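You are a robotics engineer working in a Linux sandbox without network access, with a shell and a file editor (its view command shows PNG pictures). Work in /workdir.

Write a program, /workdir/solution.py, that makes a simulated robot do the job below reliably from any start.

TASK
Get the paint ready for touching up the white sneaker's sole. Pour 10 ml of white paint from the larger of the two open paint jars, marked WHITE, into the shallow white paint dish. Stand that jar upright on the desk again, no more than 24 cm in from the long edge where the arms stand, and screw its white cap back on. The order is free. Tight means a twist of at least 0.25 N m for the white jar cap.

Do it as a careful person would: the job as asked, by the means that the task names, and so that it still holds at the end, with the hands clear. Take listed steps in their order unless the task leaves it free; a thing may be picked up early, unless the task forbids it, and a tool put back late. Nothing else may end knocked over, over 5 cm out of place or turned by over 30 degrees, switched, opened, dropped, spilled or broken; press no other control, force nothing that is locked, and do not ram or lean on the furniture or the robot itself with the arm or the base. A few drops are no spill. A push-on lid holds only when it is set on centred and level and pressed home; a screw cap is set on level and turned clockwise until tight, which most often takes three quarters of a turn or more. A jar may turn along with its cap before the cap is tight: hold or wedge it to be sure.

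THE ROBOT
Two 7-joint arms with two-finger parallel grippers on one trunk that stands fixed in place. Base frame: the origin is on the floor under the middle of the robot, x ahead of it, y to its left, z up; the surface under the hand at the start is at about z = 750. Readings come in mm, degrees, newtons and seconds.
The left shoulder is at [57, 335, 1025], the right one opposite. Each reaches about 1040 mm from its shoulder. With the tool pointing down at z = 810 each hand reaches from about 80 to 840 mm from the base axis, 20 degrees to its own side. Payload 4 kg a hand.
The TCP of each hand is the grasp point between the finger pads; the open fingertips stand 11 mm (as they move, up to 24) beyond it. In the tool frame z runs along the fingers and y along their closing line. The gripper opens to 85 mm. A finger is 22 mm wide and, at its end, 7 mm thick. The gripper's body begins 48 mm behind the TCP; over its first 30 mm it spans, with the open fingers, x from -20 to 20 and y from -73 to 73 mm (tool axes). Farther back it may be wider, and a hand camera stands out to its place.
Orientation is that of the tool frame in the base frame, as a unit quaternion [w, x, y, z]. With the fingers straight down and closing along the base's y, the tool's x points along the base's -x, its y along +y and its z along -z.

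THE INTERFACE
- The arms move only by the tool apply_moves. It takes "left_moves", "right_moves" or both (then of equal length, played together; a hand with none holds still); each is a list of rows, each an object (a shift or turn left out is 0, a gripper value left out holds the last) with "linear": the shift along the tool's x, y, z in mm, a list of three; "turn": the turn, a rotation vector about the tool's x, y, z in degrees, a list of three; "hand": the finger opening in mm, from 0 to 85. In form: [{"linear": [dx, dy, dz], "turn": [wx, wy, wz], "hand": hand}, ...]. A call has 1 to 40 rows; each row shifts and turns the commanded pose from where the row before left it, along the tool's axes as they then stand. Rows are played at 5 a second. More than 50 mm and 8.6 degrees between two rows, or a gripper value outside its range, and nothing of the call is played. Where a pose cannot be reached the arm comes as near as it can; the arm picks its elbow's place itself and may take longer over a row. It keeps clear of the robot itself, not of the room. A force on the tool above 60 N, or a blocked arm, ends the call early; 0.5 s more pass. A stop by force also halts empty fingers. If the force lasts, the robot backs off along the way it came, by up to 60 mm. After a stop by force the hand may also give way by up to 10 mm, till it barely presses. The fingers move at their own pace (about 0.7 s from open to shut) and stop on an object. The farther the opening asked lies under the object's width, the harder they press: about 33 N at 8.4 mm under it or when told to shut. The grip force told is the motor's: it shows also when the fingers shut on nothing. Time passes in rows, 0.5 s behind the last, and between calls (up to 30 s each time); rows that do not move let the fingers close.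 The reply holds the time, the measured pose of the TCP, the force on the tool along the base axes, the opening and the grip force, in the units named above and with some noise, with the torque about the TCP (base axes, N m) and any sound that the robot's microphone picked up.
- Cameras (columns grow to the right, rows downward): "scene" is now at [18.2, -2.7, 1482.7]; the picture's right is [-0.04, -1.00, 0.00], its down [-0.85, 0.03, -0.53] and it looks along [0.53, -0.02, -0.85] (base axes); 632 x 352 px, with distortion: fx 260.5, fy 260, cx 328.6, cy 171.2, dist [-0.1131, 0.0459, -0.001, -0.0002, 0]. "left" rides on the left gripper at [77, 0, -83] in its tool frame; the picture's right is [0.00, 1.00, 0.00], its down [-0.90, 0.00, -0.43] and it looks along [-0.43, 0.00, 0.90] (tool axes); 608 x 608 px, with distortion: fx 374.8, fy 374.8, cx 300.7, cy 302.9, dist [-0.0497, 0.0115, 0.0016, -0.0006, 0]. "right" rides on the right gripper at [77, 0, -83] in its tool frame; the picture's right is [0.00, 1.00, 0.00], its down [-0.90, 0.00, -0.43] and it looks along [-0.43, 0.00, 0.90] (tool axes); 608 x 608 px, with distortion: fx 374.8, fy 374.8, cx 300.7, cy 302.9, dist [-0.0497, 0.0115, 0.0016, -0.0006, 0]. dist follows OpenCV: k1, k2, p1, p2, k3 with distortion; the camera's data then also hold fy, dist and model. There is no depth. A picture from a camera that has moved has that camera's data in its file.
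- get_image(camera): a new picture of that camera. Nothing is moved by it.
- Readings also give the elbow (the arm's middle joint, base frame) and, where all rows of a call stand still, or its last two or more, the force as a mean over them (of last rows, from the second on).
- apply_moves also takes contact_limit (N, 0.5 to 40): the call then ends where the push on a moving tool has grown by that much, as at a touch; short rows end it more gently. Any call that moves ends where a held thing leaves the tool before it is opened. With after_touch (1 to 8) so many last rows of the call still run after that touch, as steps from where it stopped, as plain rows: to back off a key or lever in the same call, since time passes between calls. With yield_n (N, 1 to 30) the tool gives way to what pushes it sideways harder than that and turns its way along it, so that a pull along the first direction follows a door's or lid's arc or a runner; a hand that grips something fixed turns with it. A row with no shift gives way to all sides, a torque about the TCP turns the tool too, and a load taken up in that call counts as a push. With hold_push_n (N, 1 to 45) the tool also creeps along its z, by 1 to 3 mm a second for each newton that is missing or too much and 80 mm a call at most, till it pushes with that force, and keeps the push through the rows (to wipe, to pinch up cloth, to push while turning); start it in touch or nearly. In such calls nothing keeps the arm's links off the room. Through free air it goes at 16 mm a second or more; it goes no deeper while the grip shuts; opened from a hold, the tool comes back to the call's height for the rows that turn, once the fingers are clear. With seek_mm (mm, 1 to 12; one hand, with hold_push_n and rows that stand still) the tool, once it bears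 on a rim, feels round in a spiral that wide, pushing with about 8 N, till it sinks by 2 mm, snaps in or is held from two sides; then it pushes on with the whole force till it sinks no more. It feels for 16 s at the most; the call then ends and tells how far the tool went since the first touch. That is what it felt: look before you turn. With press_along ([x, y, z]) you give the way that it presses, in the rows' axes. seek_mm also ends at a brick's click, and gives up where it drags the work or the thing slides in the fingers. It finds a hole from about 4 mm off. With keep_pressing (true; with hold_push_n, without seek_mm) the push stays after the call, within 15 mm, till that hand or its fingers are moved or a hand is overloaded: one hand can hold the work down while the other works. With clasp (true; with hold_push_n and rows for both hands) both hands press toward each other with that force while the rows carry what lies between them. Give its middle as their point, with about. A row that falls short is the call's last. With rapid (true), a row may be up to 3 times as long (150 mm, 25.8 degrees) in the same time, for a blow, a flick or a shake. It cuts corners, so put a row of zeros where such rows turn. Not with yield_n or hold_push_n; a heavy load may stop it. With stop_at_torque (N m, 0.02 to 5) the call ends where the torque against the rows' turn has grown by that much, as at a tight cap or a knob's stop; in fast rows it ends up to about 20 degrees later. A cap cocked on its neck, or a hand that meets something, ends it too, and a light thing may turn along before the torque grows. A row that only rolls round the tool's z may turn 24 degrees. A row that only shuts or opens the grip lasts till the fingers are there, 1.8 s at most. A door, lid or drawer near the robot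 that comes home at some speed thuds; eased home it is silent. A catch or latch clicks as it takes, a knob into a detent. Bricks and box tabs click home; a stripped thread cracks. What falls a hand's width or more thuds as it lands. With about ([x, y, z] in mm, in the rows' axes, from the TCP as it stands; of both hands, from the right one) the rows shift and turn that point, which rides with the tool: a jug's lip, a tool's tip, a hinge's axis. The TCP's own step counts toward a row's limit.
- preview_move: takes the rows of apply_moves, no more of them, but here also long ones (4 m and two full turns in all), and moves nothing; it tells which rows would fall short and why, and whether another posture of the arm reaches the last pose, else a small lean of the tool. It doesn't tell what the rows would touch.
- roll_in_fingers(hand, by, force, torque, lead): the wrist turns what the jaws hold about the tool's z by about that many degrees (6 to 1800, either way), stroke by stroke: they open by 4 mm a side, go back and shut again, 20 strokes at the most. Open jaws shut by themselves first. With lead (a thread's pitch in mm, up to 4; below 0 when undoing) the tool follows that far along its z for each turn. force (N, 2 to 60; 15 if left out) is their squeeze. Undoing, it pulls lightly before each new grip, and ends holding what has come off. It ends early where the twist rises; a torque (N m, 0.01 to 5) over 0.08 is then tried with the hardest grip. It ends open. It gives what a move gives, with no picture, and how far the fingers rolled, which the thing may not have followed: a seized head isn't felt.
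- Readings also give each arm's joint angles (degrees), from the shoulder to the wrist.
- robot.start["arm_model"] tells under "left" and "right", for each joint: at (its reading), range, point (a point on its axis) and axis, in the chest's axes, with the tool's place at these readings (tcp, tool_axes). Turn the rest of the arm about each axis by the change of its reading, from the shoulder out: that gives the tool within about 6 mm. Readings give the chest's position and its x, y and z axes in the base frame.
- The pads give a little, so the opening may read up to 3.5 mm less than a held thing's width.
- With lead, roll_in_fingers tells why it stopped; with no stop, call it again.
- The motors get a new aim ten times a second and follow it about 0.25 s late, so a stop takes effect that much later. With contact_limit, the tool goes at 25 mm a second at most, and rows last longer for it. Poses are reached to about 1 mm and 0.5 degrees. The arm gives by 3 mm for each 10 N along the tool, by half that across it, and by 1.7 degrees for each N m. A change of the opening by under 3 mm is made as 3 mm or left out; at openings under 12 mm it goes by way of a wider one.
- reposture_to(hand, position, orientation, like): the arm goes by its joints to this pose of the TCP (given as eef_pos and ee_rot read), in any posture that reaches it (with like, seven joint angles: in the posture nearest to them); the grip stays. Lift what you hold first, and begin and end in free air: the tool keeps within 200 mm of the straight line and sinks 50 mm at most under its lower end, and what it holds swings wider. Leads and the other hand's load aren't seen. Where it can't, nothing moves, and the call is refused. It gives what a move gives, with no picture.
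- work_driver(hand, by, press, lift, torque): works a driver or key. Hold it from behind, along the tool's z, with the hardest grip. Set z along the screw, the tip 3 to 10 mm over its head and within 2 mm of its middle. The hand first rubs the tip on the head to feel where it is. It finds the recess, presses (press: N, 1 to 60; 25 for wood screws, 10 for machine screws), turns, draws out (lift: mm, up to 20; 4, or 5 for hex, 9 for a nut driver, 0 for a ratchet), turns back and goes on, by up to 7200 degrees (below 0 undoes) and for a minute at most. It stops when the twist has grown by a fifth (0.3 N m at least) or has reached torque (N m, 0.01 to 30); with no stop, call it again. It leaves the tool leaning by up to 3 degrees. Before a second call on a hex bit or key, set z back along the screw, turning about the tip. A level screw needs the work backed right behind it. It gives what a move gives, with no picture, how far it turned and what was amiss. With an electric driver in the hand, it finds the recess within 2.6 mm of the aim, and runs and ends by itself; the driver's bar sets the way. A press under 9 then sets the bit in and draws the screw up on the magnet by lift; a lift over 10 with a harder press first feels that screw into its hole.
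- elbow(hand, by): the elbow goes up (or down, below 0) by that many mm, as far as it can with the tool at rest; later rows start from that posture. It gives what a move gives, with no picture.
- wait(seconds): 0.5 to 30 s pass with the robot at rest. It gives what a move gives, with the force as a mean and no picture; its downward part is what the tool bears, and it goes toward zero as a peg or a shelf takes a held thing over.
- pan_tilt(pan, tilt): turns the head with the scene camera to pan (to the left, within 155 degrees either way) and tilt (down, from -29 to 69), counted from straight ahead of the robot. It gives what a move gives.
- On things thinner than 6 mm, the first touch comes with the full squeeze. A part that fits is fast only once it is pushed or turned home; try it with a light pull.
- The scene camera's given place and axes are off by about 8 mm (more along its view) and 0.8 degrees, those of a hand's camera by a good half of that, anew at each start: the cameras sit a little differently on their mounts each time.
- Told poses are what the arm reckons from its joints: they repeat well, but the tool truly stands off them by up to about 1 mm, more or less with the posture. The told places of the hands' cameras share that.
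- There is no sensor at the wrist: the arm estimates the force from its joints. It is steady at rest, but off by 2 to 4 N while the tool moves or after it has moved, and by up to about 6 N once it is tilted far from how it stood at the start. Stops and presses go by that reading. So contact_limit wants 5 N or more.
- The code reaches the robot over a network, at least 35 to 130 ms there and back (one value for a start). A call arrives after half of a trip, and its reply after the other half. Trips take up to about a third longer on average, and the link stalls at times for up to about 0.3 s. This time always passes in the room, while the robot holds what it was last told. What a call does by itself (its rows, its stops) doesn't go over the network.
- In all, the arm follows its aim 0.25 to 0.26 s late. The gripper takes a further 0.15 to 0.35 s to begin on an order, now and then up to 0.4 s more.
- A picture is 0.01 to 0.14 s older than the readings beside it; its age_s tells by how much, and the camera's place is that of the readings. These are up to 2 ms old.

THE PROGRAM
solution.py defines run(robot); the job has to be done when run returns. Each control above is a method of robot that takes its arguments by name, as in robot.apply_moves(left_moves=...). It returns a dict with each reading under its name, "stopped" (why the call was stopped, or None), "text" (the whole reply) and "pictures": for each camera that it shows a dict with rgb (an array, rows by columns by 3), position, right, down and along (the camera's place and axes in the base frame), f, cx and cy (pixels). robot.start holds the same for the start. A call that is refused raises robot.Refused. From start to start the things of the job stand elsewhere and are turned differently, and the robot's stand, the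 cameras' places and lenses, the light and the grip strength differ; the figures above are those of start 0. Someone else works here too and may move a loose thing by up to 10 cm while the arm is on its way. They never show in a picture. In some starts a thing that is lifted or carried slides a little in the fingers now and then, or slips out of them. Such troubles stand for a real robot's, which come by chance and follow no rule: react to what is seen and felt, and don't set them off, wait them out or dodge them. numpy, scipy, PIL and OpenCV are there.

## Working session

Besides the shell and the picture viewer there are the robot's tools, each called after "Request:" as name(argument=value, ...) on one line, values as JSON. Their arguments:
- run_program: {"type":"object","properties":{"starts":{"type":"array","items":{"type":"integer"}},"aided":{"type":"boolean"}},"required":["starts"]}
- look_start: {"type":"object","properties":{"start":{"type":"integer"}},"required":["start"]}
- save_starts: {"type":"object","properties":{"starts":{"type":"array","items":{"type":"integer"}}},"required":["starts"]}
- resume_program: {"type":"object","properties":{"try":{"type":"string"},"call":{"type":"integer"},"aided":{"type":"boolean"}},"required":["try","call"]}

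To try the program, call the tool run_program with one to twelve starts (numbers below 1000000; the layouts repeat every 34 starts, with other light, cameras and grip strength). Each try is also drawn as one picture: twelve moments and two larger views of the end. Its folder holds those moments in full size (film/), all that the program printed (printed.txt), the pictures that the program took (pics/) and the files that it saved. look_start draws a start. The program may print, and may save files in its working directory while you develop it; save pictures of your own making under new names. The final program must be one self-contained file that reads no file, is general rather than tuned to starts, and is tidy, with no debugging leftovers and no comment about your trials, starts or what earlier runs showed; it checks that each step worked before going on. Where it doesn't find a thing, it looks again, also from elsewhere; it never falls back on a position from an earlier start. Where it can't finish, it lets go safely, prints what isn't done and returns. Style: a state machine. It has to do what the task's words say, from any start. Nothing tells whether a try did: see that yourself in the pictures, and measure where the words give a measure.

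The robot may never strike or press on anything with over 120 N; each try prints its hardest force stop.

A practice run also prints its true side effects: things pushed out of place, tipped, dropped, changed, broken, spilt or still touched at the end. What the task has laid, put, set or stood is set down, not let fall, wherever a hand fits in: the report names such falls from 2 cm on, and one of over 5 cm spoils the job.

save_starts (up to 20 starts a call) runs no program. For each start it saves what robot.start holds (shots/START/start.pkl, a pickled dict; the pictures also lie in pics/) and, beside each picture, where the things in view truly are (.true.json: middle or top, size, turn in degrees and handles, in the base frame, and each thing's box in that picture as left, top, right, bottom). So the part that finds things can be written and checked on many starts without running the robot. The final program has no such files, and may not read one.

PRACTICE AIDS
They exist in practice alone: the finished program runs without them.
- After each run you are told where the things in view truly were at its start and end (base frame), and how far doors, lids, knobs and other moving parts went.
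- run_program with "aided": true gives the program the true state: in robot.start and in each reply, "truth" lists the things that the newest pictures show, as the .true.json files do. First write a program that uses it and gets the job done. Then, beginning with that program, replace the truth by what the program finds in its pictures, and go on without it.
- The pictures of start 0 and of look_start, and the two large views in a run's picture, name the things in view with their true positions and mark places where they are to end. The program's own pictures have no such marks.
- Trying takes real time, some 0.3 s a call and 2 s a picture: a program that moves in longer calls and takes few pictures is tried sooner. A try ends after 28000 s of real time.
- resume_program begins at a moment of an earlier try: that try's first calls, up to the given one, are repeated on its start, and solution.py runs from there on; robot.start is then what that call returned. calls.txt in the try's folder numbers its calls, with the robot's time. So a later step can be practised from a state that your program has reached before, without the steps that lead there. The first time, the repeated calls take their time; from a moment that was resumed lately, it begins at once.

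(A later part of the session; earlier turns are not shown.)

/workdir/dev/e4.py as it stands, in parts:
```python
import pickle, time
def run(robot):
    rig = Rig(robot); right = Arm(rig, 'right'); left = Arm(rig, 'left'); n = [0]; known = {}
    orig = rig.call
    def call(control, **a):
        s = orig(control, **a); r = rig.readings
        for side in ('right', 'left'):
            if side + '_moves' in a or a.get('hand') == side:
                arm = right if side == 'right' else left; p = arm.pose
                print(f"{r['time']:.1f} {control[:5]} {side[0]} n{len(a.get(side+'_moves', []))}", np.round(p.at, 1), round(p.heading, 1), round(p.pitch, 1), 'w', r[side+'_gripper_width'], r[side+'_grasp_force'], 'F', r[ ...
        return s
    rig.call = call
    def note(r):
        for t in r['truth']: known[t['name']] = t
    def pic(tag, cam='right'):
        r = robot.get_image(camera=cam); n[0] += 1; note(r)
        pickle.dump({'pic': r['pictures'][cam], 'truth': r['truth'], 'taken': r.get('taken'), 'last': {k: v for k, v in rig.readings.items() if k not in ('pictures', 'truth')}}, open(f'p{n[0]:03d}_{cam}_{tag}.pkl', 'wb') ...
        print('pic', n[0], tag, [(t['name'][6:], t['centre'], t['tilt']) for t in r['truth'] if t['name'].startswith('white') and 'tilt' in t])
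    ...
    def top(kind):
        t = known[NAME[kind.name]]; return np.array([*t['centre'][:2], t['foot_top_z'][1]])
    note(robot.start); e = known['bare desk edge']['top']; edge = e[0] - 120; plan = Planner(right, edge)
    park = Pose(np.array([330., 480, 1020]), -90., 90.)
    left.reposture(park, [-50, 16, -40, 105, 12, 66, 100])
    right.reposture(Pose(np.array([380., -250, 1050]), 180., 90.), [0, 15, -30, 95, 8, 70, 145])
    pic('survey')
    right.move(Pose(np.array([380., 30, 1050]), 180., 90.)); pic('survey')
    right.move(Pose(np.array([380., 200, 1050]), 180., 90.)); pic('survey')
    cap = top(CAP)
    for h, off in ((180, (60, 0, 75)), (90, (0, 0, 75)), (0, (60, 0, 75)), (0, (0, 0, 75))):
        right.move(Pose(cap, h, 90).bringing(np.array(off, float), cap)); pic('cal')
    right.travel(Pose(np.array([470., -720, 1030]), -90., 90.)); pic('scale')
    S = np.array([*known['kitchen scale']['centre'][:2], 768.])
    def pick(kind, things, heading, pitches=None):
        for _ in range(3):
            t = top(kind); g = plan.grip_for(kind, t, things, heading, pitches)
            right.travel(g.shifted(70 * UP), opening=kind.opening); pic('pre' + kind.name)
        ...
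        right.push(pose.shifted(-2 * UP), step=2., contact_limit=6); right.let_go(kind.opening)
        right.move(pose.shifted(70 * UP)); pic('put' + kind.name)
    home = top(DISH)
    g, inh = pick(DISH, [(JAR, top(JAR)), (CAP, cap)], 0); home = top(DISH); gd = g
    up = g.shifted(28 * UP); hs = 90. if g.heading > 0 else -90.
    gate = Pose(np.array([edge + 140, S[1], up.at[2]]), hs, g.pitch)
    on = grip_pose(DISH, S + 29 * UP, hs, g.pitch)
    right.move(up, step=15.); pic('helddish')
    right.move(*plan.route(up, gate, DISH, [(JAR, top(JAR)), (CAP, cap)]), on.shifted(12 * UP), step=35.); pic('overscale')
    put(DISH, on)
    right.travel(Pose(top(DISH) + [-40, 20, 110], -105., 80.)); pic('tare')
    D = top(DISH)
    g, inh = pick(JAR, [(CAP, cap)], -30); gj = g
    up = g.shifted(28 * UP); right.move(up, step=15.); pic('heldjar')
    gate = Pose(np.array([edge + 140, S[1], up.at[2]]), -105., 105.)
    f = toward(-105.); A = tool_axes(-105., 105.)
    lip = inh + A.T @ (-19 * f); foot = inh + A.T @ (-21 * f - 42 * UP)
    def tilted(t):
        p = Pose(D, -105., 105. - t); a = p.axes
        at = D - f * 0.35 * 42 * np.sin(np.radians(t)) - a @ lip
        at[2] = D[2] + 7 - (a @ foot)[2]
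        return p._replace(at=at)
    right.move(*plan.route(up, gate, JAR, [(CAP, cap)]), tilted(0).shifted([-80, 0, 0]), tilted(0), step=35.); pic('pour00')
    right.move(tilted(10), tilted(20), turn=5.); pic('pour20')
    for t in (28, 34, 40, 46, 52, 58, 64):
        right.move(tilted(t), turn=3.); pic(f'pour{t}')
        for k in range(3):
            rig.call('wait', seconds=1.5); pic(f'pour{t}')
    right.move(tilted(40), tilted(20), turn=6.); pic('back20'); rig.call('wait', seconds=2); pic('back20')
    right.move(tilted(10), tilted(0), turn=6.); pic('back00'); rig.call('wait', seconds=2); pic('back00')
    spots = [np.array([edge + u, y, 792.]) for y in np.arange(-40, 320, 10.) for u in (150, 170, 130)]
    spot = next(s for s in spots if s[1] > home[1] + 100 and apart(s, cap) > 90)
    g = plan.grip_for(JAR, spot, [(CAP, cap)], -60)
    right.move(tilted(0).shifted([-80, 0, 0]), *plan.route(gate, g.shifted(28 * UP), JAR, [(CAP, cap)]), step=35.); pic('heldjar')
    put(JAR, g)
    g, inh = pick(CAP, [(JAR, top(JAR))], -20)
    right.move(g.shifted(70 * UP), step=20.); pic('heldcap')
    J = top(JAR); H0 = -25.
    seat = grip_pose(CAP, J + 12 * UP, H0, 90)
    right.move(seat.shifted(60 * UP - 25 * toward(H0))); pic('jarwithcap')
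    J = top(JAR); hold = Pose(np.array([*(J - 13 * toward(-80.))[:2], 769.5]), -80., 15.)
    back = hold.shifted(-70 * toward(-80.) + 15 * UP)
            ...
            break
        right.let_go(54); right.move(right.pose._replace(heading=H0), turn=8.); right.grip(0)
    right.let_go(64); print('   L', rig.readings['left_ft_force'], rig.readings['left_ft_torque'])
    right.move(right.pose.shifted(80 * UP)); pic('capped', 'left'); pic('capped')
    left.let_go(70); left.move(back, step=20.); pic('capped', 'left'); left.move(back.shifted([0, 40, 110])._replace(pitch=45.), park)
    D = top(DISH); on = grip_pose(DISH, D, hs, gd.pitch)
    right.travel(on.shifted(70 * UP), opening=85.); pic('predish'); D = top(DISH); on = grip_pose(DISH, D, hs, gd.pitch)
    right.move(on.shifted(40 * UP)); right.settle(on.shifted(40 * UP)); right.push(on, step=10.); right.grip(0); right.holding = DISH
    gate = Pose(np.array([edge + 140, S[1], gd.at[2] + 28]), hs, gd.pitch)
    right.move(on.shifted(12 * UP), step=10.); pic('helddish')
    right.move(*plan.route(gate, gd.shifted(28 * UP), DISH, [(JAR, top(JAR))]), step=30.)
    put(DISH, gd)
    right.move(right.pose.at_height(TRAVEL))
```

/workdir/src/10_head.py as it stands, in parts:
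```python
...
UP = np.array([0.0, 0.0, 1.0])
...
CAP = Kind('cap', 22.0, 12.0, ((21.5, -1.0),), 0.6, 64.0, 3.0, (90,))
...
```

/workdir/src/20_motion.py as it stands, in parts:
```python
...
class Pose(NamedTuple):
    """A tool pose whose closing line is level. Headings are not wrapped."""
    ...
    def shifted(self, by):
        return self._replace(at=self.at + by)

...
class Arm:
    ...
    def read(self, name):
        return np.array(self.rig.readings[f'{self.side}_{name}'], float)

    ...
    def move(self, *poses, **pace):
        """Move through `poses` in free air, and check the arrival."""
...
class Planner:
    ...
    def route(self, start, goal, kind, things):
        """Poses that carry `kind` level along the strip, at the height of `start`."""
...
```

Request:
resume_program(try="008_start24", call=29, aided=true)

```text
start 24: the program ran to its end; ended at 64 s after 30 calls; force stops 0; side effects: paint dish was pushed out of place; paint dish is still touched; picture: runs/009_start24/film.png
truly, at the start (base frame, mm): white paint jar middle [397.0, -214.0, 771.0], turned -77.0 degrees; white paint dish middle [271.0, -41.0, 764.0], turned 95.0 degrees; bare desk edge top [330.0, -125.0, 750.0], turned 180.0 degrees; yellow jar cap middle [484.0, 96.0, 789.0], turned -90.0 degrees; black jar cap middle [486.0, 172.0, 789.0], turned -90.0 degrees; red jar cap middle [547.0, 116.0, 789.0], turned -90.0 degrees; yellow paint jar middle [484.0, 96.0, 771.0], turned -90.0 degrees; yellow paint brush middle [484.0, -469.0, 837.0], turned -178.0 degrees; red paint brush middle [484.0, -482.0, 838.0], turned 179.0 degrees; black paint jar middle [486.0, 172.0, 771.0], turned -90.0 degrees; red paint jar middle [547.0, 116.0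, 771.0], turned -90.0 degrees; green jar cap middle [610.0, 128.0, 789.0], turned -90.0 degrees; rinsing cup middle [496.0, -313.0, 793.0], turned 180.0 degrees; white jar cap middle [330.0, 80.0, 756.0], turned 180.0 degrees; wax dauber middle [492.0, -392.0, 785.0], turned 180.0 degrees; green paint jar middle [610.0, 128.0, 771.0], turned -90.0 degrees
truly, at the end (base frame, mm): white paint jar middle [397.0, -214.0, 771.0], turned -77.0 degrees; white paint dish middle [489.0, -801.0, 796.0], turned 12.0 degrees; bare desk edge top [330.0, -125.0, 750.0], turned 180.0 degrees; kitchen scale tare button middle [504.0, -855.0, 769.0], slid to -0.0 (shut 0.0, open 2.0); kitchen scale middle [590.0, -800.0, 759.0], turned -90.0 degrees; brown sneaker middle [629.0, -585.0, 801.0], turned -176.0 degrees; small spray bottle middle [530.0, 520.0, 862.0], turned -150.0 degrees; right desk drawer middle [309.0, -685.0, 633.0], slid to 0.0 (shut 0.0, open 220.0); red paint brush middle [484.0, -482.0, 838.0], turned 179.0 degrees; brush pot middle [505.0, -475.0, 800.0], turned 180.0 degrees; water bottle middle [530.0, 670.0, 856.0], turned 180.0 degrees; sponge middle [520.0, 380.0, 766.0]; yellow paint brush middle [484.0, -469.0, 837.0], turned -178.0 degrees; open wax tin middle [590.0, -445.0, 760.0], turned 180.0 degrees; left desk drawer middle [309.0, 435.0, 633.0], slid to 0.0 (shut 0.0, open 220.0); wax tin lid middle [824.0, -600.0, 754.0], turned -90.0 degrees
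truly, parts that move: left desk drawer slides from 0 (shut) to 220 (open) mm: 0 at the start, 0 to 0 on the way, 0 at the end; middle desk drawer slides from 0 (shut) to 220 (open) mm: 0 at the start, 0 to 0 on the way, 0 at the end; right desk drawer slides from 0 (shut) to 220 (open) mm: 0 at the start, 0 to 0 on the way, 0 at the end; kitchen scale tare button slides from 0 (shut) to 2 (open) mm: -0 at the start, -0 to -0 on the way, -0 at the end
r', [397.0, -214.0, 771.0], 0), ('paint dish', [339.0, -726.0, 794.0], 3)]
[590.0, -800.0, 759.0]
55.8 apply r n1 [ 339.6 -749.5  800. ] -90.2 100.1 w 69.6 35.4 F [-2.8, -1.4, -0.6] T [0.46, -0.1, -0.16] J [-42, 50, 32, 84, -32, 64, -7] 
None
pic 7 carry [('paint jar', [397.0, -214.0, 771.0], 0), ('paint dish', [339.0, -751.0, 794.0], 3)]
[590.0, -800.0, 759.0]
56.7 apply r n1 [ 343.3 -774.9  800. ] -90.1 99.8 w 69.2 33.8 F [-1.6, -3.5, -1.9] T [0.63, 0.12, 0.0] J [-44, 53, 32, 78, -32, 67, -8] 
None
pic 8 carry [('paint jar', [397.0, -214.0, 771.0], 0), ('paint dish', [341.0, -776.0, 795.0], 7)]
[590.0, -800.0, 759.0]
57.6 apply r n1 [ 349.  -800.4  799.7] -90.1 99.9 w 69.2 34.1 F [-1.2, -0.2, -1.6] T [0.25, 0.13, -0.01] J [-46, 56, 32, 71, -32, 71, -9] 
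None
pic 9 carry [('paint jar', [397.0, -214.0, 771.0], 0), ('paint dish', [347.0, -802.0, 795.0], 7)]
[590.0, -800.0, 759.0]
58.5 apply r n1 [ 380.4 -799.8  801.1] -90.1 99.8 w 69.2 33.7 F [-1.2, -1.3, -1.2] T [0.27, -0.23, -0.07] J [-44, 57, 32, 67, -32, 73, -12] 
None
pic 10 carry [('paint jar', [397.0, -214.0, 771.0], 0), ('paint dish', [380.0, -800.0, 796.0], 7)]
[590.0, -800.0, 759.0]
59.4 apply r n1 [ 410.9 -800.   800.2] -89.7 100.1 w 69.2 33.8 F [-2.4, -2.9, -2.4] T [0.59, -0.21, -0.11] J [-43, 60, 31, 62, -32, 76, -16] 
None
pic 11 carry [('paint jar', [397.0, -214.0, 771.0], 0), ('paint dish', [410.0, -801.0, 795.0], 7)]
[590.0, -800.0, 759.0]
60.5 apply r n1 [ 429.  -799.4  800. ] -90.3 99.7 w 69.2 33.6 F [-1.3, -1.5, -0.9] T [0.36, -0.21, -0.02] J [-42, 60, 31, 60, -33, 76, -18] 
None
pic 12 carry [('paint jar', [397.0, -214.0, 771.0], 0), ('paint dish', [427.0, -800.0, 795.0], 7)]
[590.0, -800.0, 759.0]
61.5 apply r n1 [ 450.6 -800.3  800.3] -89.7 100.1 w 69.2 33.7 F [-2.4, -1.2, -0.3] T [0.38, -0.3, -0.24] J [-42, 63, 31, 54, -33, 80, -21] 
None
pic 13 carry [('paint jar', [397.0, -214.0, 771.0], 0), ('paint dish', [449.0, -801.0, 795.0], 7)]
[590.0, -800.0, 759.0]
62.5 apply r n1 [ 469.6 -799.8  800.2] -89.9 100.1 w 69.2 33.4 F [-2.8, -1.3, -2.1] T [0.34, -0.29, -0.25] J [-41, 64, 31, 50, -33, 81, -23] 
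None
pic 14 carry [('paint jar', [397.0, -214.0, 771.0], 0), ('paint dish', [469.0, -802.0, 796.0], 7)]
[590.0, -800.0, 759.0]
63.4 apply r n1 [ 489.8 -800.4  800. ] -90.0 100.1 w 69.2 33.9 F [-1.4, -0.9, 0.0] T [0.08, 0.1, -0.09] J [-41, 66, 30, 45, -33, 83, -26] 
None
pic 15 carry [('paint jar', [397.0, -214.0, 771.0], 0), ('paint dish', [488.0, -801.0, 795.0], 7)]
[590.0, -800.0, 759.0]
```

```bash
cd /workdir; d=$(ls -d runs/* | tail -1); cut -c1-170 $d/printed.txt
```

```text
['stopped', 'text', 'time', 'left_eef_pos', 'left_ee_rot', 'left_ft_force', 'left_ft_torque', 'left_gripper_width', 'left_grasp_force', 'left_joint angles', 'left_elbow',
46.9 apply r n5 [ 301.2 -200.   799.7] -29.9 99.8 w 70.0 36.6 F [0.2, -3.5, 0.6] T [0.51, 0.3, -0.2] J [29, 27, 12, 132, -26, 30, -24] 
None
pic 1 carry [('paint jar', [397.0, -214.0, 771.0], 0), ('paint dish', [302.0, -200.0, 792.0], 0), ('jar cap', [330.0, 80.0, 756.0], 0)]
None
48.6 apply r n5 [ 304.7 -324.8  800. ] -45.1 100.4 w 69.6 35.9 F [-2.3, -2.1, -1.6] T [0.33, -0.1, -0.19] J [7, 27, 18, 136, -28, 31, -9] 
None
pic 2 carry [('paint jar', [397.0, -214.0, 771.0], 0), ('paint dish', [305.0, -326.0, 793.0], 4)]
None
50.5 apply r n6 [ 340.4 -450.2  800.4] -89.8 99.9 w 69.6 35.1 F [-0.5, -1.1, -0.3] T [0.29, 0.02, -0.09] J [-11, 31, 28, 128, -39, 37, -19] 
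None
pic 3 carry [('paint jar', [397.0, -214.0, 771.0], 0), ('paint dish', [340.0, -451.0, 794.0], 3)]
None
52.1 apply r n4 [ 339.6 -574.9  799.6] -90.1 100.0 w 69.6 35.2 F [-1.5, -0.7, -2.3] T [0.3, -0.2, -0.2] J [-26, 37, 31, 114, -34, 47, -11] 
None
pic 4 carry [('paint jar', [397.0, -214.0, 771.0], 0), ('paint dish', [340.0, -576.0, 794.0], 3)]
[590.0, -800.0, 759.0]
53.7 apply r n4 [ 340.6 -700.   800.3] -90.1 99.9 w 69.6 35.9 F [-2.0, -3.7, -1.4] T [0.61, -0.03, 0.09] J [-38, 46, 31, 94, -32, 59, -8] 
None
pic 5 carry [('paint jar', [397.0, -214.0, 771.0], 0), ('paint dish', [340.0, -701.0, 794.0], 3)]
[590.0, -800.0, 759.0]
54.8 apply r n1 [ 339.7 -725.1  801. ] -89.6 99.8 w 69.6 34.9 F [-1.3, -0.1, 1.6] T [0.09, 0.03, -0.15] J [-40, 48, 31, 89, -31, 61, -8] 
None
pic 6 carry [('paint jar', [397.0, -214.0, 771.0], 0), ('paint dish', [339.0, -726.0, 794.0], 3)]
[590.0, -800.0, 759.0]
55.8 apply r n1 [ 339.6 -749.5  800. ] -90.2 100.1 w 69.6 35.4 F [-2.8, -1.4, -0.6] T [0.46, -0.1, -0.16] J [-42, 50, 32, 84, -32, 64, -7] 
None
pic 7 carry [('paint jar', [397.0, -214.0, 771.0], 0), ('paint dish', [339.0, -751.0, 794.0], 3)]
[590.0, -800.0, 759.0]
56.7 apply r n1 [ 343.3 -774.9  800. ] -90.1 99.8 w 69.2 33.8 F [-1.6, -3.5, -1.9] T [0.63, 0.12, 0.0] J [-44, 53, 32, 78, -32, 67, -8] 
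None
pic 8 carry [('paint jar', [397.0, -214.0, 771.0], 0), ('paint dish', [341.0, -776.0, 795.0], 7)]
[590.0, -800.0, 759.0]
57.6 apply r n1 [ 349.  -800.4  799.7] -90.1 99.9 w 69.2 34.1 F [-1.2, -0.2, -1.6] T [0.25, 0.13, -0.01] J [-46, 56, 32, 71, -32, 71, -9] 
None
pic 9 carry [('paint jar', [397.0, -214.0, 771.0], 0), ('paint dish', [347.0, -802.0, 795.0], 7)]
[590.0, -800.0, 759.0]
58.5 apply r n1 [ 380.4 -799.8  801.1] -90.1 99.8 w 69.2 33.7 F [-1.2, -1.3, -1.2] T [0.27, -0.23, -0.07] J [-44, 57, 32, 67, -32, 73, -12] 
None
pic 10 carry [('paint jar', [397.0, -214.0, 771.0], 0), ('paint dish', [380.0, -800.0, 796.0], 7)]
[590.0, -800.0, 759.0]
59.4 apply r n1 [ 410.9 -800.   800.2] -89.7 100.1 w 69.2 33.8 F [-2.4, -2.9, -2.4] T [0.59, -0.21, -0.11] J [-43, 60, 31, 62, -32, 76, -16] 
None
pic 11 carry [('paint jar', [397.0, -214.0, 771.0], 0), ('paint dish', [410.0, -801.0, 795.0], 7)]
[590.0, -800.0, 759.0]
60.5 apply r n1 [ 429.  -799.4  800. ] -90.3 99.7 w 69.2 33.6 F [-1.3, -1.5, -0.9] T [0.36, -0.21, -0.02] J [-42, 60, 31, 60, -33, 76, -18] 
None
pic 12 carry [('paint jar', [397.0, -214.0, 771.0], 0), ('paint dish', [427.0, -800.0, 795.0], 7)]
[590.0, -800.0, 759.0]
61.5 apply r n1 [ 450.6 -800.3  800.3] -89.7 100.1 w 69.2 33.7 F [-2.4, -1.2, -0.3] T [0.38, -0.3, -0.24] J [-42, 63, 31, 54, -33, 80, -21] 
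None
pic 13 carry [('paint jar', [397.0, -214.0, 771.0], 0), ('paint dish', [449.0, -801.0, 795.0], 7)]
[590.0, -800.0, 759.0]
62.5 apply r n1 [ 469.6 -799.8  800.2] -89.9 100.1 w 69.2 33.4 F [-2.8, -1.3, -2.1] T [0.34, -0.29, -0.25] J [-41, 64, 31, 50, -33, 81, -23] 
None
pic 14 carry [('paint jar', [397.0, -214.0, 771.0], 0), ('paint dish', [469.0, -802.0, 796.0], 7)]
[590.0, -800.0, 759.0]
63.4 apply r n1 [ 489.8 -800.4  800. ] -90.0 100.1 w 69.2 33.9 F [-1.4, -0.9, 0.0] T [0.08, 0.1, -0.09] J [-41, 66, 30, 45, -33, 83, -26] 
None
pic 15 carry [('paint jar', [397.0, -214.0, 771.0], 0), ('paint dish', [488.0, -801.0, 795.0], 7)]
[590.0, -800.0, 759.0]
```

```bash
cd /workdir/dev; python3 - <<'E'
e=open('e4.py').read()
e=e.replace("28 * UP","12 * UP").replace("gd.at[2] + 28","gd.at[2] + 12")
e=e.replace("(CAP, cap)]), on.shifted(12 * UP), step=35.)","(CAP, cap)]), on.shifted([-165, 0, 14]), on.shifted(14 * UP), step=30.)")
e=e.replace("tilted(0).shifted([-80, 0, 0]), tilted(0), step=35.)","tilted(0).shifted([-155, 0, -22]), tilted(0).shifted([-70, 0, 5]), tilted(0).shifted(5 * UP), step=30.)")
e=e.replace("right.move(tilted(0).shifted([-80, 0, 0]), *plan","right.move(tilted(0).shifted([-70, 0, 5]), tilted(0).shifted([-155, 0, -22]), *plan")
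e=e.replace("right.move(*plan.route(gate, gd","right.move(on.shifted([-165, 0, 14]), *plan.route(gate, gd")
e=e.replace("    right.move(Pose(np.array([380., 200, 1050]), 180., 90.)); pic('survey')\n","    right.move(Pose(np.array([380., 130, 1020]), 150., 90.)); pic('survey')\n")
e=e.replace("def run(robot):","def run(robot):\n    try: run2(robot)\n    except Exception as x:\n        import traceback; print(traceback.format_exc()[-900:])\n    print(' ' * 1000)\ndef run2(robot):")
open('e4.py','w').write(e)
E
cat ../src/10_head.py ../src/20_motion.py e4.py > ../solution.py; python3 -c "import ast;ast.parse(open('../solution.py').read())"
```

```text
(no output)
```

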